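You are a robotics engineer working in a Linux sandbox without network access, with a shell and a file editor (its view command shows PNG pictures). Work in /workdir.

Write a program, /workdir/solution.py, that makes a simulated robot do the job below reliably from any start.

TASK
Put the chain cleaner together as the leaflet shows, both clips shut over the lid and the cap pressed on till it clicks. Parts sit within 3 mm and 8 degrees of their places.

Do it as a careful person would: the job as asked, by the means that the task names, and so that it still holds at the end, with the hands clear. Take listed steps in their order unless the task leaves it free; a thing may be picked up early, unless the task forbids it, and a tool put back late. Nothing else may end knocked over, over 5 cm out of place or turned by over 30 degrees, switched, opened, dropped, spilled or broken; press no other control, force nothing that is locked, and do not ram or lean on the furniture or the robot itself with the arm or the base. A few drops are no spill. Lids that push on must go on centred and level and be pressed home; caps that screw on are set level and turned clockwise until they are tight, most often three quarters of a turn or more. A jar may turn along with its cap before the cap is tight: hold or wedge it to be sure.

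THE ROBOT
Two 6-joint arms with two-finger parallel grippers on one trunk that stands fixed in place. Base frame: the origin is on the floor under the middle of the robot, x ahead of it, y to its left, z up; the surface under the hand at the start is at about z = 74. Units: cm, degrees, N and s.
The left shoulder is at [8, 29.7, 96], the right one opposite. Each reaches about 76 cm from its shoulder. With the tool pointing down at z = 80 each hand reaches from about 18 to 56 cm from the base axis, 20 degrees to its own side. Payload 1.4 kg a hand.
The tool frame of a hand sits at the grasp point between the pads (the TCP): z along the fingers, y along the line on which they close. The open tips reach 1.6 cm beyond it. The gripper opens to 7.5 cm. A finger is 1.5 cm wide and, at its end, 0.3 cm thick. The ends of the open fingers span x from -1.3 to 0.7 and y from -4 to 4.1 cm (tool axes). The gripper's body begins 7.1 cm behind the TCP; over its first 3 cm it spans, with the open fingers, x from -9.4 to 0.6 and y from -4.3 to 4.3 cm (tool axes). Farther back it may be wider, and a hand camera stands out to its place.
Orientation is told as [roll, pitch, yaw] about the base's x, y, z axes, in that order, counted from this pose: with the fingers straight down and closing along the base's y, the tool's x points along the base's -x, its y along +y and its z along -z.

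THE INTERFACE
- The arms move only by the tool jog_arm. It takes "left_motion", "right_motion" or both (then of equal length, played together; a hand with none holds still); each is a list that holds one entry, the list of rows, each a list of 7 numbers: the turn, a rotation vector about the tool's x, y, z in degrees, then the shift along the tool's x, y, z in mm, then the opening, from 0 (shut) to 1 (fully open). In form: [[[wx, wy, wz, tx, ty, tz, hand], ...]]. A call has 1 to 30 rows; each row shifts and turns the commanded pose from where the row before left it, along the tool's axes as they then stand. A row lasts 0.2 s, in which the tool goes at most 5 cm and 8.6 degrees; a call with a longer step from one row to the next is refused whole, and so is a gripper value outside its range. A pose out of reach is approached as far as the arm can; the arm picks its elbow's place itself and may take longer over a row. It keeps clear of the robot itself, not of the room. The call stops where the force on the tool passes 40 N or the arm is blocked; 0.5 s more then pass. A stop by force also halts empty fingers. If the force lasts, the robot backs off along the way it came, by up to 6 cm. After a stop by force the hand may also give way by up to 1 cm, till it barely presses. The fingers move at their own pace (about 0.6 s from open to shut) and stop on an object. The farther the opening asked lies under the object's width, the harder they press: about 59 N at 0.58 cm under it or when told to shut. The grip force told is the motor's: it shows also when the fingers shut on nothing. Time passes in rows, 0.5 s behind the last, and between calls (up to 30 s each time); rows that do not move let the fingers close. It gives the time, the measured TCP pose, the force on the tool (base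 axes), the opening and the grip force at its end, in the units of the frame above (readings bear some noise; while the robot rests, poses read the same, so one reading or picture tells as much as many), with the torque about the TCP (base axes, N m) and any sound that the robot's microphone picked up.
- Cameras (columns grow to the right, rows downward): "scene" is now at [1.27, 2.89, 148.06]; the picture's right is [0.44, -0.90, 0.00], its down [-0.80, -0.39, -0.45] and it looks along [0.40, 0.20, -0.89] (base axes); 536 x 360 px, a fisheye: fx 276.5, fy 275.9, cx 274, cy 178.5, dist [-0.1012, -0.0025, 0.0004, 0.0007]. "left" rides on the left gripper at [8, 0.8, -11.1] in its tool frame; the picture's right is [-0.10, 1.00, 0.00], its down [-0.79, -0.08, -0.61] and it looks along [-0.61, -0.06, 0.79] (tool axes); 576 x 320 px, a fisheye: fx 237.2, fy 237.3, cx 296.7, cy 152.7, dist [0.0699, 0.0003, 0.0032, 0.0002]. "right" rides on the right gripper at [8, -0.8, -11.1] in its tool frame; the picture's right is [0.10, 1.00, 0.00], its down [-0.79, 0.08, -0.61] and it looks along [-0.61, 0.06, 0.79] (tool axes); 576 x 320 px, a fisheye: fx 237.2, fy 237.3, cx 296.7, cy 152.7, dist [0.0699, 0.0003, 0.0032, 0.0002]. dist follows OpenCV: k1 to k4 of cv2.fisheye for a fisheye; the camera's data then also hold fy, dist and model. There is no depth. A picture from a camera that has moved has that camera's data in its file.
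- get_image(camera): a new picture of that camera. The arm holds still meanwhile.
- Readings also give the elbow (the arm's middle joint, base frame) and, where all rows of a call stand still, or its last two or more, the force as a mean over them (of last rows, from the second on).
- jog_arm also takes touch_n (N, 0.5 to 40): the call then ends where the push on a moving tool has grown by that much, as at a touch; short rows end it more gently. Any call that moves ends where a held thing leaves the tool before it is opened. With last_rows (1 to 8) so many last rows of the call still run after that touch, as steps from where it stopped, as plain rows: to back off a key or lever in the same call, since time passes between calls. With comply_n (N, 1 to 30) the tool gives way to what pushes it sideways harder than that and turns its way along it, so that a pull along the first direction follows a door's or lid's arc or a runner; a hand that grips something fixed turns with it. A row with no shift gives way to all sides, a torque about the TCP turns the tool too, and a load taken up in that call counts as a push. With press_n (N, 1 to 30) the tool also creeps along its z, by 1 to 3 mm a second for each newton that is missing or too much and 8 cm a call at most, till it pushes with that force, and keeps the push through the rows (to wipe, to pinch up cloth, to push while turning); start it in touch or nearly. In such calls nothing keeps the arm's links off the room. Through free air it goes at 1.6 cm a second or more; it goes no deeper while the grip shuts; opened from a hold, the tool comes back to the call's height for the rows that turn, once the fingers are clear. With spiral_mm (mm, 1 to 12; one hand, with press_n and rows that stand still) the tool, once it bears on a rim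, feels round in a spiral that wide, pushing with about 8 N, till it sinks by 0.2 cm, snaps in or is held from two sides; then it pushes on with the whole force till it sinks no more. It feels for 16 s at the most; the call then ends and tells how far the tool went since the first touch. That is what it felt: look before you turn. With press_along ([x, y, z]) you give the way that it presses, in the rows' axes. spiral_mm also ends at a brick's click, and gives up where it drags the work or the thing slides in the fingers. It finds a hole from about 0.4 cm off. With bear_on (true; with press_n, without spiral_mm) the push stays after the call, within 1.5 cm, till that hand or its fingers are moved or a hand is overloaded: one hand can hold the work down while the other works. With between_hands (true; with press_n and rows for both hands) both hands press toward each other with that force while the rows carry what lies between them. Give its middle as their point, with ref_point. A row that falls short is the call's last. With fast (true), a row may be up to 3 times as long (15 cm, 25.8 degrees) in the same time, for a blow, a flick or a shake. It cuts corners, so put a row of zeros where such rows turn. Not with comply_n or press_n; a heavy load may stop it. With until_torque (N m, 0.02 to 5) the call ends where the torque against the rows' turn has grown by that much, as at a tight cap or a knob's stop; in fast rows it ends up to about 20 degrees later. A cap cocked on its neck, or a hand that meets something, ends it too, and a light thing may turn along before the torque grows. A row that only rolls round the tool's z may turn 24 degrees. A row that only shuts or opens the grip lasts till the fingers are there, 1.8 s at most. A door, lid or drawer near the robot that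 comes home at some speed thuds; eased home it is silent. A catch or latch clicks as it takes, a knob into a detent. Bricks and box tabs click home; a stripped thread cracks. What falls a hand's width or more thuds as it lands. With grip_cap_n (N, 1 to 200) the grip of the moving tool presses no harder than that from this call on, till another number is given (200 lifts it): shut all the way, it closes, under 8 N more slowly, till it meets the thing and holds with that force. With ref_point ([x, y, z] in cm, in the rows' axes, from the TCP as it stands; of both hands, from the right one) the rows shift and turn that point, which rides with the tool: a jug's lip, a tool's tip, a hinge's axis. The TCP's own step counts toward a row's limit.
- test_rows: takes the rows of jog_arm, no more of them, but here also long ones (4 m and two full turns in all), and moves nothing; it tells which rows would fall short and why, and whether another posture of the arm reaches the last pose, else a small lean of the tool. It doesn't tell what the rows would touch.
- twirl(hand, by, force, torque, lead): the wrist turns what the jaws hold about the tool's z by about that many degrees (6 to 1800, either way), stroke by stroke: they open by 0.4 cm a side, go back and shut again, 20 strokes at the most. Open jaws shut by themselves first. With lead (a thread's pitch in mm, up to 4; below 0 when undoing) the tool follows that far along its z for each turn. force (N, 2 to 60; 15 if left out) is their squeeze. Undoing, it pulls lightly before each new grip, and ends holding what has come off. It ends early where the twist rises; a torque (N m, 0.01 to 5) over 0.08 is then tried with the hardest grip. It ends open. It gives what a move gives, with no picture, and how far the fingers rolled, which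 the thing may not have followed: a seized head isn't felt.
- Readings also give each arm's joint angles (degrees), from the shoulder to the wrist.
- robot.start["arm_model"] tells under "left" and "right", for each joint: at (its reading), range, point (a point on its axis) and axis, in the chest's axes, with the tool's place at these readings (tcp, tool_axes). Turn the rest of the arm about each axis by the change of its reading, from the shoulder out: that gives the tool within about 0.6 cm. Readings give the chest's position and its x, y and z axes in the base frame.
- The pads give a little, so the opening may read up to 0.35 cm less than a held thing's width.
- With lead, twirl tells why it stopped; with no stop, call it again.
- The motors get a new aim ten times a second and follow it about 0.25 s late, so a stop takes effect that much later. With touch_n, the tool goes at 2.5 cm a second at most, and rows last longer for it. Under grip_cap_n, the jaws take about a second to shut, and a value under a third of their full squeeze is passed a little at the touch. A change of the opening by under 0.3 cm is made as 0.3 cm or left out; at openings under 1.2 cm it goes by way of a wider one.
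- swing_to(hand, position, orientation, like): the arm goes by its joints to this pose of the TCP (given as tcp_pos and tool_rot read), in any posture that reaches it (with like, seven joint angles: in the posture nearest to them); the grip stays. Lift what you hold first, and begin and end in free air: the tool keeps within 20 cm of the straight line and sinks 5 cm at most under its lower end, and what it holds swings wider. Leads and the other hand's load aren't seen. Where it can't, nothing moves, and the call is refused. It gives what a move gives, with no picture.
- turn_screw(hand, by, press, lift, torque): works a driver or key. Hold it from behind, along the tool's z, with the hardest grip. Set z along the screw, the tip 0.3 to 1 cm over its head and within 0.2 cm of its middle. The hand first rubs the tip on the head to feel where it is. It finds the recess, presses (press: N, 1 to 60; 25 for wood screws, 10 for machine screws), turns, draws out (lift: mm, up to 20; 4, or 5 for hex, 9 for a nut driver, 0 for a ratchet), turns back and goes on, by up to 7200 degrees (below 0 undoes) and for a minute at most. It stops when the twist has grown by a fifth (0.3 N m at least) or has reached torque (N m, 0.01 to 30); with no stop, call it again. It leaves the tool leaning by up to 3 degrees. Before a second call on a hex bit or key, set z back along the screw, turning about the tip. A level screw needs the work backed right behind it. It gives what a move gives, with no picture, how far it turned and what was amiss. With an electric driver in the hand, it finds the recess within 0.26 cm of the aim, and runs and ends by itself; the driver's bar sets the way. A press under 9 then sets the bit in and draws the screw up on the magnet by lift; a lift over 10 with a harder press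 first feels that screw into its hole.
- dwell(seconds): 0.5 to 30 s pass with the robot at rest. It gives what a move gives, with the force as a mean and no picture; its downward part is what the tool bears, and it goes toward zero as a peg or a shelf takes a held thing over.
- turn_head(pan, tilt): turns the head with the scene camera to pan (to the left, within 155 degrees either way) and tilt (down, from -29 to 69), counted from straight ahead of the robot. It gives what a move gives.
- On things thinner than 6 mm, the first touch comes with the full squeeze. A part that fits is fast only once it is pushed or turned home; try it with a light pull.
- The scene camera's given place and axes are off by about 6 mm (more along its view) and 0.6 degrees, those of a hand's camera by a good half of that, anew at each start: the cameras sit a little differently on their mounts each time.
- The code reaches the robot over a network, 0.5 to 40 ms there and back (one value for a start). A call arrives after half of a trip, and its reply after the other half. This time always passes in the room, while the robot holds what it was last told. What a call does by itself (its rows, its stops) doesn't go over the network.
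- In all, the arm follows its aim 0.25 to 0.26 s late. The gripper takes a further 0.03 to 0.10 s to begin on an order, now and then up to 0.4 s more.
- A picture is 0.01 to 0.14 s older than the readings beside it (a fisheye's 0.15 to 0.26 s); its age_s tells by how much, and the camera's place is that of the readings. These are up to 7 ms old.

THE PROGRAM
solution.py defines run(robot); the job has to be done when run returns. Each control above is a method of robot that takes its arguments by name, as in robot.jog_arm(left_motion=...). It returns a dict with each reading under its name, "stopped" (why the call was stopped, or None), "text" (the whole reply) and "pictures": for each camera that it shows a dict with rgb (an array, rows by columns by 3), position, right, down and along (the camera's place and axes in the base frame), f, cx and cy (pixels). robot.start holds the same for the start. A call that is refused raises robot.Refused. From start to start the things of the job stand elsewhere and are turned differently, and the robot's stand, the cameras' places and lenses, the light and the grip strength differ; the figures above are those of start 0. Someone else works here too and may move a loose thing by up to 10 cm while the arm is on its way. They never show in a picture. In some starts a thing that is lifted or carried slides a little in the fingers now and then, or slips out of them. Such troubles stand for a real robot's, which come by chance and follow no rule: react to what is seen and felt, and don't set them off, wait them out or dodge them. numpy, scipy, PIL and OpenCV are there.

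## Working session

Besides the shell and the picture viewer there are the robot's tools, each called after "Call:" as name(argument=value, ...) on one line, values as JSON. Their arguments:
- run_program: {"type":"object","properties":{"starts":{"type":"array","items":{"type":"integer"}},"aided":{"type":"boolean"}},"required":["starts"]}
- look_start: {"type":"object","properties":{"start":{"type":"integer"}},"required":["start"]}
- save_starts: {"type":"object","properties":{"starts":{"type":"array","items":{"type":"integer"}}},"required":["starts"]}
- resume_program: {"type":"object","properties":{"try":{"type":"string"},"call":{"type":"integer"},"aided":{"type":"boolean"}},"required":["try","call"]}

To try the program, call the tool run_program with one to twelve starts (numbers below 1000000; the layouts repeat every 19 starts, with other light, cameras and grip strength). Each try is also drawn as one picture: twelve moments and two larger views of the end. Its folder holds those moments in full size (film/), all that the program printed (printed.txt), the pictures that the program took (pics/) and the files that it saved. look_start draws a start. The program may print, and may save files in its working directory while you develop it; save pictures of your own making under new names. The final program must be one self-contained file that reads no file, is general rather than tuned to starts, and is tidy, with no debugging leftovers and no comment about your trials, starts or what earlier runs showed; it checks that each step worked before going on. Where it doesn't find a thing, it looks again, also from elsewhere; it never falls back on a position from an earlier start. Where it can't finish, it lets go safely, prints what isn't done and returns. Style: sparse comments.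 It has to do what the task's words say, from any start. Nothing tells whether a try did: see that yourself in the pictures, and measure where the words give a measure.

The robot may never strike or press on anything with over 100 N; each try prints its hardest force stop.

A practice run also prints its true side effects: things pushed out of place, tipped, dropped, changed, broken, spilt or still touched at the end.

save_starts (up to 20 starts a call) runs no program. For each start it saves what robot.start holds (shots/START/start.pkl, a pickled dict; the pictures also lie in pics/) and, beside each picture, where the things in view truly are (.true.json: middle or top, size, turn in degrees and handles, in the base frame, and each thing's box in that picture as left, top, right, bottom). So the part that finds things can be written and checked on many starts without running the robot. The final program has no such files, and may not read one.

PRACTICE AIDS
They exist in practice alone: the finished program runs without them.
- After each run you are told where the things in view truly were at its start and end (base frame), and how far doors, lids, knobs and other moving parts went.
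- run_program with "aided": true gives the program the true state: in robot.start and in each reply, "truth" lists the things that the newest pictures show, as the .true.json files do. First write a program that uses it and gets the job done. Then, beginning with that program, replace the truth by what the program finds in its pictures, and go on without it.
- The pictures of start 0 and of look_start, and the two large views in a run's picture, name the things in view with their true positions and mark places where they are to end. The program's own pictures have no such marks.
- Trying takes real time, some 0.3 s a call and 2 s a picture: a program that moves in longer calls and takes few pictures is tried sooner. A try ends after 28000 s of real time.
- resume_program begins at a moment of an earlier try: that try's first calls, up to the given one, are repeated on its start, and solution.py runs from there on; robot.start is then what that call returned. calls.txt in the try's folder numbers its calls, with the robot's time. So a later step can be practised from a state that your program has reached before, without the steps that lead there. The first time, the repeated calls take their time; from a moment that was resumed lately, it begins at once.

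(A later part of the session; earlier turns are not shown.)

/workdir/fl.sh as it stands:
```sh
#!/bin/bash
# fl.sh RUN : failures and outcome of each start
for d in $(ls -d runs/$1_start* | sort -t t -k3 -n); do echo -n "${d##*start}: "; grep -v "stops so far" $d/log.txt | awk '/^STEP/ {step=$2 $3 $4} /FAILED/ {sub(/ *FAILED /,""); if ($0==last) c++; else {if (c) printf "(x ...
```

Call:
run_program(starts=[115,118,120,123,124,125,126,127,128,129,130,131], aided=true)

```text
start 115: the program ran to its end; ended at 1067 s after 644 calls; force stops 0; side effects: none; picture: runs/052_start115/film.png
truly, at the start (base frame, cm): blue cleaner tub middle [41.3, 4.5, 76.4], turned -72.0 degrees; round magnet middle [47.4, 11.3, 75.1], turned -45.0 degrees; yellow sponge middle [76.6, 20.2, 76.7], turned 49.0 degrees; brush wheel middle [38.9, 41.4, 75.6], turned 32.0 degrees; paddle wheel middle [47.9, 18.5, 75.6], turned 114.0 degrees; brush wheel middle [40.5, 27.7, 75.6], turned -17.0 degrees; clear cleaner lid middle [60.0, 9.4, 75.8], turned -47.0 degrees; black handle middle [22.6, 26.9, 75.1], turned 180.0 degrees; orange filler cap middle [46.8, -8.4, 74.6], turned -160.0 degrees; front orange clip middle [38.8, 2.8, 77.6], turned to 80.0 degrees (shut 0.0, open 80.0); back orange clip middle [46.4, 5.2, 77.6], turned to 80.0 degrees (shut 0.0, open 80.0); scrap tray middle [25.7, 41.0, 75.1], turned -45.0 degrees; new seal middle [17.1, 44.7, 74.5], turned -45.0 degrees; twenty-one tooth sprocket middle [55.5, -21.7, 77.7], turned -62.0 degrees; leaflet middle [61.1, 41.4, 87.3], turned -42.0 degrees; worn seal middle [22.8, 50.3, 74.5], turned -45.0 degrees
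truly, at the end (base frame, cm): blue cleaner tub middle [34.7, 18.2, 76.4], turned -21.0 degrees; round magnet middle [39.0, 14.3, 75.5], turned -66.0 degrees; yellow sponge middle [40.8, 17.1, 77.1], turned -21.0 degrees; brush wheel middle [30.4, 21.0, 78.1], turned -21.0 degrees; paddle wheel middle [34.0, 19.6, 78.1], turned 159.0 degrees; brush wheel middle [37.6, 18.2, 78.1], turned -21.0 degrees; clear cleaner lid middle [35.1, 19.3, 80.0], turned -21.0 degrees; black handle middle [28.7, 14.5, 75.3], turned -21.0 degrees; orange filler cap middle [35.1, 19.3, 81.8], turned -105.0 degrees; scrap tray middle [25.7, 41.0, 75.1], turned -45.0 degrees; worn seal middle [22.8, 50.3, 74.5], turned -45.0 degrees; leaflet middle [29.7, 72.9, 87.3], turned -45.0 degrees; back orange clip middle [36.8, 21.5, 78.7], turned to 0.0 degrees (shut 0.0, open 80.0); front orange clip middle [34.9, 16.4, 78.7], turned to 0.0 degrees (shut 0.0, open 80.0)
truly, parts that move: front orange clip turns from 0 (shut) to 80 (open) degrees: 80 at the start, -0 to 81 on the way, 0 at the end; back orange clip turns from 0 (shut) to 80 (open) degrees: 80 at the start, -0 to 80.8 on the way, 0 at the end

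start 118: the program ran to its end; ended at 1063 s after 602 calls; force stops 0; side effects: none; picture: runs/052_start118/film.png
truly, at the start (base frame, cm): blue cleaner tub middle [55.2, 32.0, 76.4], turned -112.0 degrees; round magnet middle [43.4, 17.2, 75.1], turned -96.0 degrees; yellow sponge middle [38.6, 14.2, 76.7], turned 91.0 degrees; brush wheel middle [71.9, 46.9, 75.6], turned 99.0 degrees; paddle wheel middle [51.4, 11.8, 75.6], turned -33.0 degrees; brush wheel middle [37.2, 39.5, 75.6], turned 131.0 degrees; clear cleaner lid middle [60.8, 10.0, 75.8], turned 80.0 degrees; black handle middle [41.0, 32.0, 75.1], turned 94.0 degrees; orange filler cap middle [62.7, -5.1, 74.6], turned 130.0 degrees; twenty-one tooth sprocket middle [28.9, -9.6, 77.7], turned -107.0 degrees; sixteen tooth sprocket middle [40.1, -9.4, 77.7], turned -119.0 degrees; front orange clip middle [52.2, 32.2, 77.6], turned to 80.0 degrees (shut 0.0, open 80.0); nineteen tooth sprocket middle [28.5, -21.0, 77.7], turned -104.0 degrees; fifteen tooth sprocket middle [39.1, -19.4, 77.7], turned -83.0 degrees; thirteen tooth sprocket middle [49.5, -10.2, 77.7], turned -112.0 degrees; sprocket board middle [38.7, -20.0, 76.0], turned -90.0 degrees
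truly, at the end (base frame, cm): blue cleaner tub middle [38.0, 9.4, 76.4], turned -33.0 degrees; round magnet middle [41.4, 4.6, 75.5], turned 76.0 degrees; yellow sponge middle [43.6, 7.1, 77.1], turned 147.0 degrees; brush wheel middle [34.3, 13.0, 78.1], turned -33.0 degrees; paddle wheel middle [37.6, 11.0, 78.1], turned -33.0 degrees; brush wheel middle [40.9, 8.8, 78.1], turned 147.0 degrees; clear cleaner lid middle [38.6, 10.3, 80.0], turned 147.0 degrees; black handle middle [31.4, 7.0, 75.3], turned -33.0 degrees; orange filler cap middle [38.6, 10.3, 81.8], turned 171.0 degrees; blue spacer middle [27.3, -40.7, 77.1], turned -90.0 degrees; blue spacer middle [33.7, -40.7, 77.1], turned -90.0 degrees; seventeen tooth sprocket middle [28.3, -31.2, 77.7], turned -68.0 degrees; spacer board middle [33.7, -47.0, 75.7], turned -90.0 degrees; blue spacer middle [40.1, -40.7, 77.1], turned -90.0 degrees; fourteen tooth sprocket middle [38.5, -29.6, 77.7], turned -74.0 degrees; nineteen tooth sprocket middle [28.5, -21.0, 77.7], turned -104.0 degrees
truly, parts that move: front orange clip turns from 0 (shut) to 80 (open) degrees: 80 at the start, -0 to 80.8 on the way, 0 at the end; back orange clip turns from 0 (shut) to 80 (open) degrees: 80 at the start, -0 to 80.7 on the way, 0 at the end

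start 120: the program ran to its end; ended at 985 s after 586 calls; force stops 0; side effects: none; picture: runs/052_start120/film.png
truly, at the start (base frame, cm): blue cleaner tub middle [34.2, 16.2, 76.4], turned 18.0 degrees; round magnet middle [28.5, 5.0, 75.1], turned 82.0 degrees; yellow sponge middle [55.9, 1.6, 76.7], turned 162.0 degrees; brush wheel middle [58.7, 18.0, 75.6], turned -52.0 degrees; paddle wheel middle [45.2, 2.3, 75.6], turned -16.0 degrees; brush wheel middle [36.4, 30.8, 75.6], turned -4.0 degrees; clear cleaner lid middle [53.8, -7.3, 75.8], turned 0.0 degrees; black handle middle [45.6, 23.3, 75.1], turned -3.0 degrees; orange filler cap middle [36.4, 7.6, 74.6], turned -137.0 degrees; back orange clip middle [33.5, 21.3, 77.6], turned to 80.0 degrees (shut 0.0, open 80.0); front orange clip middle [35.9, 13.7, 77.6], turned to 80.0 degrees (shut 0.0, open 80.0); twenty-one tooth sprocket middle [23.9, -24.6, 77.7], turned -107.0 degrees; sixteen tooth sprocket middle [35.1, -24.4, 77.7], turned -119.0 degrees; thirteen tooth sprocket middle [44.5, -25.2, 77.7], turned -112.0 degrees; fifteen tooth sprocket middle [34.1, -34.4, 77.7], turned -83.0 degrees; nineteen tooth sprocket middle [23.5, -36.0, 77.7], turned -104.0 degrees
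truly, at the end (base frame, cm): blue cleaner tub middle [34.8, 18.7, 76.4], turned -22.0 degrees; round magnet middle [39.1, 14.7, 75.5], turned -1.0 degrees; yellow sponge middle [40.9, 17.5, 77.1], turned 158.0 degrees; brush wheel middle [37.8, 18.7, 78.1], turned -22.0 degrees; paddle wheel middle [34.2, 20.2, 78.1], turned -22.0 degrees; brush wheel middle [30.6, 21.6, 78.1], turned -22.0 degrees; clear cleaner lid middle [35.2, 19.8, 80.0], turned 158.0 degrees; black handle middle [28.8, 15.1, 75.3], turned -22.0 degrees; orange filler cap middle [35.2, 19.8, 81.8], turned -130.0 degrees; seventeen tooth sprocket middle [23.3, -46.2, 77.7], turned -68.0 degrees; nineteen tooth sprocket middle [23.5, -36.0, 77.7], turned -104.0 degrees; blue spacer middle [22.3, -55.7, 77.1], turned -90.0 degrees; fourteen tooth sprocket middle [33.5, -44.6, 77.7], turned -74.0 degrees; blue spacer middle [28.7, -55.7, 77.1], turned -90.0 degrees; fifteen tooth sprocket middle [34.1, -34.4, 77.7], turned -83.0 degrees; blue spacer middle [35.1, -55.7, 77.1], turned -90.0 degrees
truly, parts that move: back orange clip turns from 0 (shut) to 80 (open) degrees: 80 at the start, -0 to 80.8 on the way, 0 at the end; front orange clip turns from 0 (shut) to 80 (open) degrees: 80 at the start, -0 to 81.2 on the way, 0 at the end

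start 123: the program ran to its end; ended at 1116 s after 597 calls; force stops 0; side effects: none; picture: runs/052_start123/film.png
truly, at the start (base frame, cm): blue cleaner tub middle [49.6, 12.7, 76.4], turned 2.0 degrees; round magnet middle [57.0, -6.3, 75.1], turned -21.0 degrees; yellow sponge middle [39.0, 22.1, 76.7], turned -114.0 degrees; brush wheel middle [69.7, 25.5, 75.6], turned -2.0 degrees; paddle wheel middle [49.0, -9.7, 75.6], turned 146.0 degrees; brush wheel middle [65.7, 12.4, 75.6], turned 68.0 degrees; clear cleaner lid middle [68.9, -2.9, 75.8], turned -94.0 degrees; black handle middle [49.6, 29.9, 75.1], turned -98.0 degrees; orange filler cap middle [60.7, -18.0, 74.6], turned -96.0 degrees; seventeen tooth sprocket middle [33.3, -46.2, 77.7], turned -68.0 degrees; nineteen tooth sprocket middle [33.5, -36.0, 77.7], turned -104.0 degrees; blue spacer middle [32.3, -55.7, 77.1], turned -90.0 degrees; fourteen tooth sprocket middle [43.5, -44.6, 77.7], turned -74.0 degrees; blue spacer middle [38.7, -55.7, 77.1], turned -90.0 degrees; fifteen tooth sprocket middle [44.1, -34.4, 77.7], turned -83.0 degrees; twenty-one tooth sprocket middle [33.9, -24.6, 77.7], turned -107.0 degrees
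truly, at the end (base frame, cm): blue cleaner tub middle [36.1, 13.0, 76.4], turned -28.0 degrees; round magnet middle [39.9, 8.6, 75.5], turned -75.0 degrees; yellow sponge middle [42.1, 11.1, 77.1], turned 152.0 degrees; brush wheel middle [39.1, 12.7, 78.1], turned -28.0 degrees; paddle wheel middle [35.7, 14.6, 78.1], turned 153.0 degrees; brush wheel middle [32.2, 16.3, 78.1], turned 152.0 degrees; clear cleaner lid middle [36.6, 14.0, 80.0], turned -28.0 degrees; black handle middle [29.7, 10.1, 75.3], turned -28.0 degrees; orange filler cap middle [36.6, 14.0, 81.8], turned -15.0 degrees; seventeen tooth sprocket middle [33.3, -46.2, 77.7], turned -68.0 degrees; nineteen tooth sprocket middle [33.5, -36.0, 77.7], turned -104.0 degrees; blue spacer middle [32.3, -55.7, 77.1], turned -90.0 degrees; blue spacer middle [38.7, -55.7, 77.1], turned -90.0 degrees; fourteen tooth sprocket middle [43.5, -44.6, 77.7], turned -74.0 degrees; twenty-one tooth sprocket middle [33.9, -24.6, 77.7], turned -107.0 degrees; fifteen tooth sprocket middle [44.1, -34.4, 77.7], turned -83.0 degrees
truly, parts that move: front orange clip turns from 0 (shut) to 80 (open) degrees: 80 at the start, -0 to 80.9 on the way, 0 at the end; back orange clip turns from 0 (shut) to 80 (open) degrees: 80 at the start, -0 to 80.7 on the way, 0 at the end

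start 124: the program ran to its end; ended at 498 s after 290 calls; force stops 0; side effects: cc sponge is still touched; picture: runs/052_start124/film.png
truly, at the start (base frame, cm): blue cleaner tub middle [52.5, 26.0, 76.4], turned 153.0 degrees; round magnet middle [49.9, 13.2, 75.1], turned 53.0 degrees; yellow sponge middle [41.6, -4.2, 76.7], turned 53.0 degrees; brush wheel middle [44.6, 10.3, 75.6], turned 7.0 degrees; paddle wheel middle [27.8, 7.8, 75.6], turned -83.0 degrees; brush wheel middle [60.3, 4.8, 75.6], turned -97.0 degrees; clear cleaner lid middle [70.2, 8.2, 75.8], turned -41.0 degrees; black handle middle [37.9, 30.3, 75.1], turned 153.0 degrees; orange filler cap middle [46.9, -13.3, 74.6], turned -49.0 degrees; back orange clip middle [49.4, 21.8, 77.6], turned to 80.0 degrees (shut 0.0, open 80.0); front orange clip middle [53.0, 28.9, 77.6], turned to 80.0 degrees (shut 0.0, open 80.0); scrap tray middle [25.7, 41.0, 75.1], turned -45.0 degrees; twenty-one tooth sprocket middle [55.5, -21.7, 77.7], turned -62.0 degrees; new seal middle [17.1, 44.7, 74.5], turned -45.0 degrees; sixteen tooth sprocket middle [63.3, -13.6, 77.7], turned -74.0 degrees; worn seal middle [22.8, 50.4, 74.5], turned -45.0 degrees
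truly, at the end (base frame, cm): blue cleaner tub middle [34.1, 18.6, 76.4], turned -21.0 degrees; round magnet middle [38.5, 14.6, 75.5], turned -116.0 degrees; yellow sponge middle [39.9, 17.5, 81.2], turned -21.0 degrees; brush wheel middle [44.6, 10.3, 75.6], turned 7.0 degrees; paddle wheel middle [28.0, 1.1, 75.6], turned -30.0 degrees; brush wheel middle [60.3, 4.8, 75.6], turned -97.0 degrees; clear cleaner lid middle [70.2, 8.2, 75.8], turned -41.0 degrees; black handle middle [37.9, 30.3, 75.1], turned 153.0 degrees; orange filler cap middle [46.9, -13.3, 74.6], turned -49.0 degrees; front orange clip middle [33.9, 15.6, 77.5], turned to 82.8 degrees (shut 0.0, open 80.0); back orange clip middle [36.8, 23.0, 77.6], turned to 82.0 degrees (shut 0.0, open 80.0); scrap tray middle [25.7, 41.0, 75.1], turned -45.0 degrees; leaflet middle [64.8, 40.6, 87.3], turned -43.0 degrees; worn seal middle [22.8, 50.4, 74.5], turned -45.0 degrees; sixteen tooth sprocket middle [63.3, -13.6, 77.7], turned -74.0 degrees; thirteen tooth sprocket middle [70.5, -7.6, 77.7], turned -67.0 degrees
truly, parts that move: back orange clip turns from 0 (shut) to 80 (open) degrees: 80 at the start, 80 to 82 on the way, 82 at the end; front orange clip turns from 0 (shut) to 80 (open) degrees: 80 at the start, 80 to 82.8 on the way, 82.8 at the end

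start 125: the program ran to its end; ended at 1066 s after 595 calls; force stops 0; side effects: none; picture: runs/052_start125/film.png
truly, at the start (base frame, cm): blue cleaner tub middle [51.0, 8.8, 76.4], turned 80.0 degrees; round magnet middle [41.9, -1.0, 75.1], turned -62.0 degrees; yellow sponge middle [30.5, 14.0, 76.7], turned 75.0 degrees; brush wheel middle [39.6, 28.6, 75.6], turned 177.0 degrees; paddle wheel middle [62.5, 15.6, 75.6], turned 162.0 degrees; brush wheel middle [57.6, -9.8, 75.6], turned -15.0 degrees; clear cleaner lid middle [37.1, -12.0, 75.8], turned 14.0 degrees; black handle middle [47.3, 28.8, 75.1], turned -149.0 degrees; orange filler cap middle [48.3, -13.6, 74.6], turned -113.0 degrees; seventeen tooth sprocket middle [23.3, -46.2, 77.7], turned -68.0 degrees; fourteen tooth sprocket middle [33.5, -44.6, 77.7], turned -74.0 degrees; nineteen tooth sprocket middle [23.5, -36.0, 77.7], turned -104.0 degrees; blue spacer middle [28.7, -55.7, 77.1], turned -90.0 degrees; back orange clip middle [46.1, 10.5, 77.6], turned to 80.0 degrees (shut 0.0, open 80.0); blue spacer middle [22.3, -55.7, 77.1], turned -90.0 degrees; fifteen tooth sprocket middle [34.1, -34.4, 77.7], turned -83.0 degrees
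truly, at the end (base frame, cm): blue cleaner tub middle [35.5, 17.8, 76.4], turned -20.0 degrees; round magnet middle [40.0, 13.9, 75.5], turned 159.0 degrees; yellow sponge middle [41.7, 16.7, 77.1], turned 160.0 degrees; brush wheel middle [31.2, 20.6, 78.1], turned 160.0 degrees; paddle wheel middle [34.9, 19.2, 78.1], turned 160.0 degrees; brush wheel middle [38.5, 17.8, 78.1], turned -20.0 degrees; clear cleaner lid middle [35.9, 18.8, 80.0], turned -20.0 degrees; black handle middle [29.6, 14.0, 75.3], turned -20.0 degrees; orange filler cap middle [35.9, 18.8, 81.8], turned -75.0 degrees; seventeen tooth sprocket middle [23.3, -46.2, 77.7], turned -68.0 degrees; nineteen tooth sprocket middle [23.5, -36.0, 77.7], turned -104.0 degrees; blue spacer middle [22.3, -55.7, 77.1], turned -90.0 degrees; fourteen tooth sprocket middle [33.5, -44.6, 77.7], turned -74.0 degrees; blue spacer middle [28.7, -55.7, 77.1], turned -90.0 degrees; fifteen tooth sprocket middle [34.1, -34.4, 77.7], turned -83.0 degrees; blue spacer middle [35.1, -55.7, 77.1], turned -90.0 degrees
truly, parts that move: back orange clip turns from 0 (shut) to 80 (open) degrees: 80 at the start, -0 to 80.8 on the way, 0 at the end; front orange clip turns from 0 (shut) to 80 (open) degrees: 80 at the start, -0 to 80.9 on the way, 0 at the end

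start 126: the program ran to its end; ended at 1075 s after 606 calls; force stops 0; side effects: none; picture: runs/052_start126/film.png
truly, at the start (base frame, cm): blue cleaner tub middle [47.9, -5.1, 76.4], turned -97.0 degrees; round magnet middle [45.6, -16.3, 75.1], turned 14.0 degrees; yellow sponge middle [56.0, 0.0, 76.7], turned -42.0 degrees; brush wheel middle [29.5, -3.6, 75.6], turned -150.0 degrees; paddle wheel middle [47.9, 15.0, 75.6], turned -22.0 degrees; brush wheel middle [38.2, 2.0, 75.6], turned 122.0 degrees; clear cleaner lid middle [54.2, -27.7, 75.8], turned -99.0 degrees; black handle middle [54.4, 14.8, 75.1], turned 6.0 degrees; orange filler cap middle [44.9, -22.5, 74.6], turned 19.0 degrees; sixteen tooth sprocket middle [35.1, -39.4, 77.7], turned -119.0 degrees; twenty-one tooth sprocket middle [23.9, -39.6, 77.7], turned -107.0 degrees; new seal middle [43.7, 34.5, 74.5], turned -90.0 degrees; front orange clip middle [45.0, -5.6, 77.6], turned to 80.0 degrees (shut 0.0, open 80.0); thirteen tooth sprocket middle [44.5, -40.2, 77.7], turned -112.0 degrees; back orange clip middle [52.9, -6.5, 77.6], turned to 80.0 degrees (shut 0.0, open 80.0); fifteen tooth sprocket middle [34.1, -49.4, 77.7], turned -83.0 degrees
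truly, at the end (base frame, cm): blue cleaner tub middle [35.8, 15.8, 76.4], turned -24.0 degrees; round magnet middle [39.9, 11.6, 75.5], turned -98.0 degrees; yellow sponge middle [41.7, 14.4, 77.1], turned -24.0 degrees; brush wheel middle [38.7, 15.7, 78.1], turned 156.0 degrees; paddle wheel middle [35.2, 17.3, 78.1], turned -24.0 degrees; brush wheel middle [31.6, 18.8, 78.1], turned 156.0 degrees; clear cleaner lid middle [36.2, 16.8, 80.0], turned 156.0 degrees; black handle middle [29.6, 12.4, 75.3], turned -24.0 degrees; orange filler cap middle [36.2, 16.8, 81.8], turned 48.0 degrees; twenty-one tooth sprocket middle [23.9, -39.6, 77.7], turned -107.0 degrees; nineteen tooth sprocket middle [23.5, -51.0, 77.7], turned -104.0 degrees; fifteen tooth sprocket middle [34.1, -49.4, 77.7], turned -83.0 degrees; sixteen tooth sprocket middle [35.1, -39.4, 77.7], turned -119.0 degrees; seventeen tooth sprocket middle [23.3, -61.2, 77.7], turned -68.0 degrees; sprocket board middle [33.7, -50.0, 76.0], turned -90.0 degrees; fourteen tooth sprocket middle [33.5, -59.6, 77.7], turned -74.0 degrees
truly, parts that move: front orange clip turns from 0 (shut) to 80 (open) degrees: 80 at the start, -0 to 81 on the way, 0 at the end; back orange clip turns from 0 (shut) to 80 (open) degrees: 80 at the start, -0 to 80.9 on the way, 0 at the end

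start 127: the program ran to its end; ended at 1294 s after 729 calls; force stops 0; side effects: none; picture: runs/052_start127/film.png
truly, at the start (base frame, cm): blue cleaner tub middle [44.1, 18.9, 76.4], turned 97.0 degrees; round magnet middle [62.0, 5.6, 75.1], turned -118.0 degrees; yellow sponge middle [46.1, -9.6, 76.7], turned 161.0 degrees; brush wheel middle [62.5, 38.3, 75.6], turned 162.0 degrees; paddle wheel middle [62.2, 21.3, 75.6], turned 86.0 degrees; brush wheel middle [45.8, -0.6, 75.6], turned -149.0 degrees; clear cleaner lid middle [55.1, -2.8, 75.8], turned 97.0 degrees; black handle middle [52.7, 28.0, 75.1], turned -4.0 degrees; orange filler cap middle [39.7, -1.0, 74.6], turned -141.0 degrees; twenty-one tooth sprocket middle [28.9, -19.6, 77.7], turned -107.0 degrees; sixteen tooth sprocket middle [40.1, -19.4, 77.7], turned -119.0 degrees; nineteen tooth sprocket middle [28.5, -31.0, 77.7], turned -104.0 degrees; fifteen tooth sprocket middle [39.1, -29.4, 77.7], turned -83.0 degrees; thirteen tooth sprocket middle [49.5, -20.2, 77.7], turned -112.0 degrees; sprocket board middle [38.7, -30.0, 76.0], turned -90.0 degrees; new seal middle [48.7, 54.5, 74.5], turned -90.0 degrees
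truly, at the end (base frame, cm): blue cleaner tub middle [36.0, 17.7, 76.4], turned -24.0 degrees; round magnet middle [40.1, 13.6, 75.5], turned 131.0 degrees; yellow sponge middle [42.1, 16.3, 77.1], turned 156.0 degrees; brush wheel middle [39.0, 17.7, 78.1], turned 156.0 degrees; paddle wheel middle [35.5, 19.2, 78.1], turned -24.0 degrees; brush wheel middle [31.9, 20.8, 78.1], turned 156.0 degrees; clear cleaner lid middle [36.5, 18.8, 80.0], turned 156.0 degrees; black handle middle [29.8, 14.4, 75.3], turned -24.0 degrees; orange filler cap middle [36.5, 18.8, 81.8], turned -134.0 degrees; seventeen tooth sprocket middle [28.3, -41.2, 77.7], turned -68.0 degrees; blue spacer middle [27.3, -50.7, 77.1], turned -90.0 degrees; blue spacer middle [33.7, -50.7, 77.1], turned -90.0 degrees; nineteen tooth sprocket middle [28.5, -31.0, 77.7], turned -104.0 degrees; fourteen tooth sprocket middle [38.5, -39.6, 77.7], turned -74.0 degrees; blue spacer middle [40.1, -50.7, 77.1], turned -90.0 degrees; spacer board middle [33.7, -57.0, 75.7], turned -90.0 degrees
truly, parts that move: back orange clip turns from 0 (shut) to 80 (open) degrees: 80 at the start, -0 to 86.5 on the way, 0 at the end; front orange clip turns from 0 (shut) to 80 (open) degrees: 80 at the start, -0 to 85.2 on the way, 0 at the end

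start 128: the program ran to its end; ended at 1029 s after 615 calls; force stops 0; side effects: none; picture: runs/052_start128/film.png
truly, at the start (base frame, cm): blue cleaner tub middle [44.8, 26.8, 76.4], turned -179.0 degrees; round magnet middle [48.1, 13.3, 75.1], turned 70.0 degrees; yellow sponge middle [30.2, 20.7, 76.7], turned 32.0 degrees; brush wheel middle [35.1, 37.1, 75.6], turned 31.0 degrees; paddle wheel middle [52.4, 38.8, 75.6], turned 22.0 degrees; brush wheel middle [32.9, 49.8, 75.6], turned -43.0 degrees; clear cleaner lid middle [59.0, 8.3, 75.8], turned 72.0 degrees; black handle middle [55.1, 47.5, 75.1], turned -35.0 degrees; orange filler cap middle [45.0, 38.5, 74.6], turned -167.0 degrees; twenty-one tooth sprocket middle [23.9, -4.6, 77.7], turned -107.0 degrees; sixteen tooth sprocket middle [35.1, -4.4, 77.7], turned -119.0 degrees; fifteen tooth sprocket middle [34.1, -14.4, 77.7], turned -83.0 degrees; nineteen tooth sprocket middle [23.5, -16.0, 77.7], turned -104.0 degrees; front orange clip middle [43.8, 29.6, 77.6], turned to 80.0 degrees (shut 0.0, open 80.0); thirteen tooth sprocket middle [44.5, -5.2, 77.7], turned -112.0 degrees; sprocket board middle [33.7, -15.0, 76.0], turned -90.0 degrees
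truly, at the end (base frame, cm): blue cleaner tub middle [41.2, 24.8, 76.4], turned -7.0 degrees; round magnet middle [46.5, 22.0, 75.5], turned -57.0 degrees; yellow sponge middle [47.5, 25.2, 77.1], turned -7.0 degrees; brush wheel middle [36.5, 26.6, 78.1], turned -7.0 degrees; paddle wheel middle [40.3, 26.1, 78.1], turned -7.0 degrees; brush wheel middle [44.2, 25.6, 78.1], turned -7.0 degrees; clear cleaner lid middle [41.4, 25.9, 80.1], turned 173.0 degrees; black handle middle [36.3, 19.8, 75.3], turned -7.0 degrees; orange filler cap middle [41.4, 25.9, 81.8], turned 172.0 degrees; blue spacer middle [22.3, -35.7, 77.1], turned -90.0 degrees; blue spacer middle [28.7, -35.7, 77.1], turned -90.0 degrees; spacer board middle [28.7, -42.0, 75.7], turned -90.0 degrees; blue spacer middle [35.1, -35.7, 77.1], turned -90.0 degrees; seventeen tooth sprocket middle [23.3, -26.2, 77.7], turned -68.0 degrees; back orange clip middle [42.6, 28.5, 78.7], turned to 0.0 degrees (shut 0.0, open 80.0); fourteen tooth sprocket middle [33.5, -24.6, 77.7], turned -74.0 degrees
truly, parts that move: front orange clip turns from 0 (shut) to 80 (open) degrees: 80 at the start, -0 to 81.5 on the way, 0 at the end; back orange clip turns from 0 (shut) to 80 (open) degrees: 80 at the start, 0 to 81 on the way, 0 at the end

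start 129: the program ran to its end; ended at 1322 s after 702 calls; force stops 0; side effects: none; picture: runs/052_start129/film.png
truly, at the start (base frame, cm): blue cleaner tub middle [51.5, 7.7, 76.4], turned -18.0 degrees; round magnet middle [47.2, -9.9, 75.1], turned 123.0 degrees; yellow sponge middle [69.1, 13.1, 76.7], turned -115.0 degrees; brush wheel middle [69.6, 21.9, 75.6], turned 151.0 degrees; paddle wheel middle [49.6, -3.4, 75.6], turned -68.0 degrees; brush wheel middle [57.0, 27.7, 75.6], turned -49.0 degrees; clear cleaner lid middle [67.9, -9.3, 75.8], turned -78.0 degrees; black handle middle [43.2, 32.3, 75.1], turned 11.0 degrees; orange filler cap middle [65.2, 7.6, 74.6], turned 138.0 degrees; twenty-one tooth sprocket middle [33.9, -24.6, 77.7], turned -107.0 degrees; sixteen tooth sprocket middle [45.1, -24.4, 77.7], turned -119.0 degrees; front orange clip middle [51.4, 4.7, 77.6], turned to 80.0 degrees (shut 0.0, open 80.0); nineteen tooth sprocket middle [33.5, -36.0, 77.7], turned -104.0 degrees; thirteen tooth sprocket middle [54.5, -25.2, 77.7], turned -112.0 degrees; fifteen tooth sprocket middle [44.1, -34.4, 77.7], turned -83.0 degrees; sprocket board middle [43.7, -35.0, 76.0], turned -90.0 degrees
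truly, at the end (base frame, cm): blue cleaner tub middle [35.7, 17.5, 76.4], turned -22.0 degrees; round magnet middle [40.0, 13.4, 75.5], turned 72.0 degrees; yellow sponge middle [41.9, 16.3, 77.1], turned -22.0 degrees; brush wheel middle [38.7, 17.5, 78.1], turned 158.0 degrees; paddle wheel middle [35.1, 18.9, 78.1], turned -22.0 degrees; brush wheel middle [31.5, 20.4, 78.1], turned -22.0 degrees; clear cleaner lid middle [36.2, 18.5, 80.0], turned -22.0 degrees; black handle middle [29.7, 13.9, 75.3], turned -22.0 degrees; orange filler cap middle [36.2, 18.5, 81.8], turned 150.0 degrees; seventeen tooth sprocket middle [33.3, -46.2, 77.7], turned -68.0 degrees; nineteen tooth sprocket middle [33.5, -36.0, 77.7], turned -104.0 degrees; blue spacer middle [32.3, -55.7, 77.1], turned -90.0 degrees; blue spacer middle [38.7, -55.7, 77.1], turned -90.0 degrees; fourteen tooth sprocket middle [43.5, -44.6, 77.7], turned -74.0 degrees; twenty-one tooth sprocket middle [33.9, -24.6, 77.7], turned -107.0 degrees; fifteen tooth sprocket middle [44.1, -34.4, 77.7], turned -83.0 degrees
truly, parts that move: front orange clip turns from 0 (shut) to 80 (open) degrees: 80 at the start, -0 to 81.1 on the way, 0 at the end; back orange clip turns from 0 (shut) to 80 (open) degrees: 80 at the start, -0 to 81 on the way, 0 at the end

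start 130: the program ran to its end; ended at 994 s after 580 calls; force stops 0; side effects: none; picture: runs/052_start130/film.png
truly, at the start (base frame, cm): blue cleaner tub middle [42.1, 6.2, 76.4], turned -102.0 degrees; round magnet middle [32.7, 23.8, 75.1], turned -80.0 degrees; yellow sponge middle [57.6, -8.2, 76.7], turned 118.0 degrees; brush wheel middle [45.6, 24.0, 75.6], turned -51.0 degrees; paddle wheel middle [57.8, 25.4, 75.6], turned -37.0 degrees; brush wheel middle [55.8, 4.0, 75.6], turned -48.0 degrees; clear cleaner lid middle [71.1, 8.8, 75.8], turned 129.0 degrees; black handle middle [36.9, 32.6, 75.1], turned 1.0 degrees; orange filler cap middle [50.4, 17.1, 74.6], turned 80.0 degrees; front orange clip middle [39.1, 5.9, 77.6], turned to 80.0 degrees (shut 0.0, open 80.0); back orange clip middle [46.9, 4.3, 77.6], turned to 80.0 degrees (shut 0.0, open 80.0); twenty-one tooth sprocket middle [55.5, -21.7, 77.7], turned -62.0 degrees; scrap tray middle [25.7, 41.0, 75.1], turned -45.0 degrees; sixteen tooth sprocket middle [63.3, -13.6, 77.7], turned -74.0 degrees; new seal middle [17.1, 44.7, 74.5], turned -45.0 degrees; nineteen tooth sprocket middle [63.3, -30.0, 77.7], turned -59.0 degrees
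truly, at the end (base frame, cm): blue cleaner tub middle [36.9, 10.6, 76.4], turned -32.0 degrees; round magnet middle [40.4, 5.9, 75.5], turned -169.0 degrees; yellow sponge middle [42.7, 8.3, 77.1], turned 148.0 degrees; brush wheel middle [39.9, 10.0, 78.1], turned -32.0 degrees; paddle wheel middle [36.6, 12.1, 78.1], turned -32.0 degrees; brush wheel middle [33.3, 14.2, 78.1], turned -33.0 degrees; clear cleaner lid middle [37.5, 11.6, 80.0], turned 148.0 degrees; black handle middle [30.3, 8.2, 75.3], turned -33.0 degrees; orange filler cap middle [37.5, 11.6, 81.8], turned 67.0 degrees; scrap tray middle [25.7, 41.0, 75.1], turned -45.0 degrees; worn seal middle [22.8, 50.3, 74.5], turned -45.0 degrees; leaflet middle [29.7, 72.9, 87.3], turned -45.0 degrees; back orange clip middle [39.7, 13.4, 78.7], turned to 0.0 degrees (shut 0.0, open 80.0)
truly, parts that move: front orange clip turns from 0 (shut) to 80 (open) degrees: 80 at the start, -0 to 80.8 on the way, 0 at the end; back orange clip turns from 0 (shut) to 80 (open) degrees: 80 at the start, 0 to 80.7 on the way, 0 at the end

start 131: the program ran to its end; ended at 1095 s after 643 calls; force stops 0; side effects: none; picture: runs/052_start131/film.png
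truly, at the start (base frame, cm): blue cleaner tub middle [41.2, 14.0, 76.4], turned 7.0 degrees; round magnet middle [49.7, 2.4, 75.1], turned 75.0 degrees; yellow sponge middle [56.7, -11.2, 76.7], turned 18.0 degrees; brush wheel middle [40.9, 25.7, 75.6], turned 146.0 degrees; paddle wheel middle [52.0, 22.2, 75.6], turned -4.0 degrees; brush wheel middle [48.5, 36.3, 75.6], turned -94.0 degrees; clear cleaner lid middle [33.2, 1.4, 75.8], turned 12.0 degrees; black handle middle [27.3, 34.5, 75.1], turned 19.0 degrees; orange filler cap middle [57.8, 16.2, 74.6], turned -121.0 degrees; twenty-one tooth sprocket middle [23.9, -14.6, 77.7], turned -107.0 degrees; sixteen tooth sprocket middle [35.1, -14.4, 77.7], turned -119.0 degrees; back orange clip middle [41.5, 19.2, 77.6], turned to 80.0 degrees (shut 0.0, open 80.0); thirteen tooth sprocket middle [44.5, -15.2, 77.7], turned -112.0 degrees; front orange clip middle [42.4, 11.3, 77.6], turned to 80.0 degrees (shut 0.0, open 80.0); fifteen tooth sprocket middle [34.1, -24.4, 77.7], turned -83.0 degrees; nineteen tooth sprocket middle [23.5, -26.0, 77.7], turned -104.0 degrees
truly, at the end (base frame, cm): blue cleaner tub middle [36.1, 18.2, 76.4], turned -22.0 degrees; round magnet middle [40.4, 14.1, 75.5], turned -92.0 degrees; yellow sponge middle [42.2, 17.0, 77.1], turned 158.0 degrees; brush wheel middle [39.2, 18.2, 78.1], turned 158.0 degrees; paddle wheel middle [35.5, 19.6, 78.1], turned -22.0 degrees; brush wheel middle [31.9, 21.1, 78.1], turned 158.0 degrees; clear cleaner lid middle [36.5, 19.2, 80.0], turned -22.0 degrees; black handle middle [30.1, 14.6, 75.3], turned -22.0 degrees; orange filler cap middle [36.5, 19.2, 81.8], turned -129.0 degrees; blue spacer middle [22.3, -45.7, 77.1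], turned -90.0 degrees; seventeen tooth sprocket middle [23.3, -36.2, 77.7], turned -68.0 degrees; blue spacer middle [28.7, -45.7, 77.1], turned -90.0 degrees; blue spacer middle [35.1, -45.7, 77.1], turned -90.0 degrees; spacer board middle [28.7, -52.0, 75.7], turned -90.0 degrees; fourteen tooth sprocket middle [33.5, -34.6, 77.7], turned -74.0 degrees; nineteen tooth sprocket middle [23.5, -26.0, 77.7], turned -104.0 degrees
truly, parts that move: back orange clip turns from 0 (shut) to 80 (open) degrees: 80 at the start, -0 to 81 on the way, 0 at the end; front orange clip turns from 0 (shut) to 80 (open) degrees: 80 at the start, -0 to 81.1 on the way, 0 at the end
```

```bash
cd /workdir; ./fl.sh 052 | cut -c1-420; grep -h VERDICT runs/052_start*/log.txt | cut -c1-200
```

```text
115:  | ALL DONE | cpu 172 wall 1441 calls 636
118: ; magnet has moved | ALL DONE | cpu 172 wall 1430 calls 594
120: ; tub has moved | ALL DONE | cpu 164 wall 1384 calls 578
123: ; tub has moved | ALL DONE | cpu 199 wall 1494 calls 597
124: ; tub has moved; left hand cannot reach there(x12) | cpu 98 wall 813 calls 290
125:  | ALL DONE | cpu 165 wall 1413 calls 595
126:  | ALL DONE | cpu 169 wall 1450 calls 606
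127: ; left arm stopped: stopped in row 15 (left hand): held thing left tool; commanded pose is now measured one; magnet jams | ALL DONE | cpu 221 wall 1685 calls 729
128: ; tub has moved | ALL DONE | cpu 159 wall 1363 calls 615
129: ; magnet is not where it was; cap has moved | ALL DONE | cpu 250 wall 1682 calls 702
130: ; right arm stopped: out of reach | ALL DONE | cpu 165 wall 1381 calls 580
131:  | ALL DONE | cpu 178 wall 1481 calls 643
VERDICT (array([34.7, 18.2, 76.4]), -21.0, 0) magnet (array([-0.9,  0.7,  0.5]), 0) sponge (array([-0.2,  0.6,  0.5]), 0) brush 1 (array([-0.2, -0.3, -0. ]), 30) paddle (array([-0.6, -0.4, -0. ]), 0) 
VERDICT (array([38. ,  9.4, 76.4]), -33.0, 0) magnet (array([-0.3, -0. ,  0.5]), 0) sponge (array([-1.6,  0.2,  0.5]), 0) brush 1 (array([-0.6, -1. , -0. ]), 0) paddle (array([-1.1,  0.2, -0. ]), 0) b
VERDICT (array([34.8, 18.7, 76.4]), -22.0, 0) magnet (array([-0.1,  0.7,  0.5]), 0) sponge (array([-0. ,  0.7,  0.5]), 0) brush 1 (array([ 0.2,  0.2, -0. ]), 0) paddle (array([-0.2,  0.7, -0. ]), 0) b
VERDICT (array([36.1, 13. , 76.4]), -28.0, 0) magnet (array([-0.8,  0.7,  0.5]), 0) sponge (array([0.8, 0.4, 0.5]), 0) brush 1 (array([ 0.1, -0.2, -0. ]), 0) paddle (array([-0. ,  1.2, -0. ]), 30) bru
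VERDICT (array([35.5, 17.8, 76.4]), -20.0, 0) magnet (array([0.6, 0.4, 0.5]), 0) sponge (array([ 0.9, -0.1,  0.5]), 0) brush 1 (array([ 0. ,  0.6, -0. ]), 0) paddle (array([ 0.6,  0.1, -0. ]), 30) bru
VERDICT (array([35.8, 15.8, 76.4]), -24.0, 0) magnet (array([-0.5,  0. ,  0.5]), 0) sponge (array([-1.5,  0.2,  0.5]), 0) brush 1 (array([-0.6, -0.7, -0. ]), 0) paddle (array([-0.6,  0.3, -0. ]), 0) b
VERDICT (array([36. , 17.7, 76.4]), -24.0, 0) magnet (array([-0.9,  0.9,  0.5]), 0) sponge (array([0.3, 1. , 0.5]), 0) brush 1 (array([-0.1,  0.6, -0. ]), 0) paddle (array([ 0.3,  0.7, -0. ]), 0) brus
VERDICT (array([41.2, 24.8, 76.4]), -7.0, 0) magnet (array([1. , 0.4, 0.5]), 0) sponge (array([0.9, 0.6, 0.5]), 0) brush 1 (array([ 1.2,  1.1, -0. ]), 0) paddle (array([ 0.5,  0.8, -0. ]), 0) brush 2 
VERDICT (array([35.7, 17.5, 76.4]), -22.0, 0) magnet (array([ 0.2, -0.2,  0.5]), 0) sponge (array([0.9, 1.1, 0.5]), 0) brush 1 (array([ 0.2,  0.2, -0. ]), 0) paddle (array([ 0.2, -0.3, -0. ]), 30) bru
VERDICT (array([36.9, 10.6, 76.4]), -32.0, 0) magnet (array([-0.4,  0.4,  0.5]), 0) sponge (array([0.3, 0.2, 0.5]), 0) brush 1 (array([ 0.4,  0.5, -0. ]), 30) paddle (array([ 0.5,  0.1, -0. ]), 0) bru
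VERDICT (array([36.1, 18.2, 76.4]), -22.0, 0) magnet (array([ 0.2, -0.2,  0.5]), 0) sponge (array([-0. ,  0.7,  0.5]), 0) brush 1 (array([ 0.2,  0.2, -0. ]), 0) paddle (array([ 0.2, -0.3, -0. ]), 0) b
```

```bash
cd /workdir && grep -v "stops so far\|checkpoint" runs/052_start124/log.txt | awk '/STEP fit \(.sponge/ {on=1} on' | cut -c1-190 | head -120
```

```text
STEP fit ('sponge',) 0
      route right -1.1 38 1.9
      [192] l sponge 0.93 cap 0.90 err [15.5 -1.3  0. ] 0.4
      [194] l sponge 0.91 cap 0.96 err [15.4 -0.9  0. ] 0.4
      [196] l sponge 0.91 cap 0.96 err [15.1 -0.7  0. ] 0.4
    took sponge width 2.4 8.5
      [198] l sponge 0.71 err [15.  -0.4 -0. ] 0.3
      [200] l sponge 0.77 err [15.5 -0.5  0.2] 0.3
      [202] l sponge 0.92 tub 0.80 rel.err [ 0.7  0.5 -0.9] -0.0 true [-2.9  1.7 75.5] y0 t1
      view (np.float64(5.1147495255801525), array([ 49.4,  32.2, 118.6, -13.3,  59.6, -72. ]), array([ 20.9, 445.3,  19. ,  44. ,  12. , -17.3]))
      [207] l sponge 0.94 tub 0.77 rel.err [ 0.8  0.5 -1. ] 0.1 true [-2.9  1.7 75.5] y0 t1
      MOVED sponge 0.51 0.55
      [208] r sponge 0.64 tub 0.62 rel.err [-4.   0.9  2.1] 0.0 true [-2.9  1.7 75.5] y0 t1
      MOVED sponge 0.31 0.9
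      [210] l sponge 0.92 tub 0.79 rel.err [ 0.4  1.4 -1.7] 0.2 true [ 3.1 -0.4 49.5] y0 t1
      MOVED sponge 0.46 0.55
      [211] r sponge 0.64 tub 0.68 rel.err [-3.3  1.3  0.8] 0.1 true [ 3.1 -0.4 49.5] y0 t1
      MOVED sponge 0.32 0.9
      [213] l sponge 0.96 tub 0.65 rel.err [ 0.6  1.3 -0.7] 0.2 true [ 1.9  0.2 44.5] y0 t1
      MOVED sponge 0.45 0.55
      [214] r sponge 0.64 tub 0.69 rel.err [-2.7  1.3  1. ] 0.1 true [ 1.9  0.2 44.5] y0 t1
      MOVED sponge 0.23 0.9
      [223] l sponge 0.94 tub 0.74 rel.err [ 0.1  1.8 -1.2] 0.7 true [ 2.2 -0.7 44.5] y0 t0
      MOVED sponge 0.47 0.55
      [224] r sponge 0.66 tub 0.68 rel.err [-3.4  1.8  0.4] 0.6 true [ 2.2 -0.7 44.5] y0 t0
    WIDE [9.8 0.1 2.3 0.1 1.  0.4]
    WIDE [12.7  0.6  1.1  0.   1.4  0.1]
      MOVED sponge 0.12 0.9
      [241] l sponge 0.92 tub 0.80 rel.err [ 0.6  0.8 -1.9] -0.6 true [-1.5  1.2 42.5] y1 t9
      MOVED sponge 0.51 0.55
      [242] r sponge 0.75 tub 0.64 rel.err [-2.7  0.8  1.4] -0.7 true [-1.5  1.2 42.5] y1 t9
    ASKEW
      MOVED sponge 0.5 0.9
      [243] l sponge 0.91 tub 0.77 rel.err [-0.3  0.8 -0.2] -0.7 true [-1.5  1.2 42.5] y1 t9
      MOVED sponge 0.51 0.55
      [244] r sponge 0.74 tub 0.67 rel.err [-2.7  0.7  1.5] -0.7 true [-1.5  1.2 42.5] y1 t9
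      MOVED sponge 0.48 0.9
      [246] l sponge 0.94 tub 0.80 rel.err [ 0.1  1.2 -0.4] -1.0 true [ 2.9  0.7 44.5] y1 t2
      MOVED sponge 0.41 0.55
      [247] r sponge 0.83 tub 0.68 rel.err [-2.1  1.2  1.5] -1.0 true [ 2.9  0.7 44.5] y1 t2
    WIDE [19.   0.1  5.6  0.4  2.   0.3]
    WIDE [19.1  0.2  5.6  0.3  2.1  0.3]
      MOVED sponge 0.35 0.9
      [265] l sponge 0.92 tub 0.84 rel.err [-2.2  1.8 -1.2] -0.4 true [-3.  -0.5 41.5] y0 t13
      MOVED sponge 0.28 0.55
      [266] r sponge 0.69 tub 0.64 rel.err [-2.8  1.8  1.4] -0.4 true [-3.  -0.5 41.5] y0 t13
    ASKEW
      MOVED sponge 0.67 0.68
      [267] l sponge 0.93 tub 0.82 rel.err [-2.4  1.8 -0.7] -0.4 true [-3.  -0.5 41.5] y0 t13
      MOVED sponge 0.38 0.55
      [268] r sponge 0.76 tub 0.65 rel.err [-2.9  1.8  1.3] -0.4 true [-3.  -0.5 41.5] y0 t13
  FAILED the left hand cannot reach there
  FAILED the left hand cannot reach there
  FAILED the left hand cannot reach there
  FAILED the left hand cannot reach there
  FAILED the left hand cannot reach there
  FAILED the left hand cannot reach there
  FAILED the left hand cannot reach there
  FAILED the left hand cannot reach there
  FAILED the left hand cannot reach there
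STEP withdraw () 0
  FAILED the left hand cannot reach there
  FAILED the left hand cannot reach there
  FAILED the left hand cannot reach there
Traceback (most recent call last):
  File "solution.py", line 2492, in run
    job.attempt(job.withdraw, tries=3)
    ~~~~~~~~~~~^^^^^^^^^^^^^^^^^^^^^^^
  File "solution.py", line 2360, in attempt
    self.recover(keep, stuck=reasons[-1] in reasons[:-1])
    ~~~~~~~~~~~~^^^^^^^^^^^^^^^^^^^^^^^^^^^^^^^^^^^^^^^^^
  File "solution.py", line 2345, in recover
    self.lift(hand, 4)
    ~~~~~~~~~^^^^^^^^^
  File "solution.py", line 1715, in lift
    self.rig.line(hand, [next((G for G in goals if self.rig.solve(hand, G) is not None), goals[0])])
    ~~~~~~~~~~~~~^^^^^^^^^^^^^^^^^^^^^^^^^^^^^^^^^^^^^^^^^^^^^^^^^^^^^^^^^^^^^^^^^^^^^^^^^^^^^^^^^^^
  File "solution.py", line 969, in line
    self.follow(hand, self.straight(hand, [self.world.pose(hand)] + goals, step), **options)
                      ~~~~~~~~~~~~~^^^^^^^^^^^^^^^^^^^^^^^^^^^^^^^^^^^^^^^^^^^^^
  File "solution.py", line 965, in straight
    raise Failed(f"the {hand} hand cannot reach there")
<run_path>.Failed: the left hand cannot reach there

cpu 98 wall 813 calls 290
```

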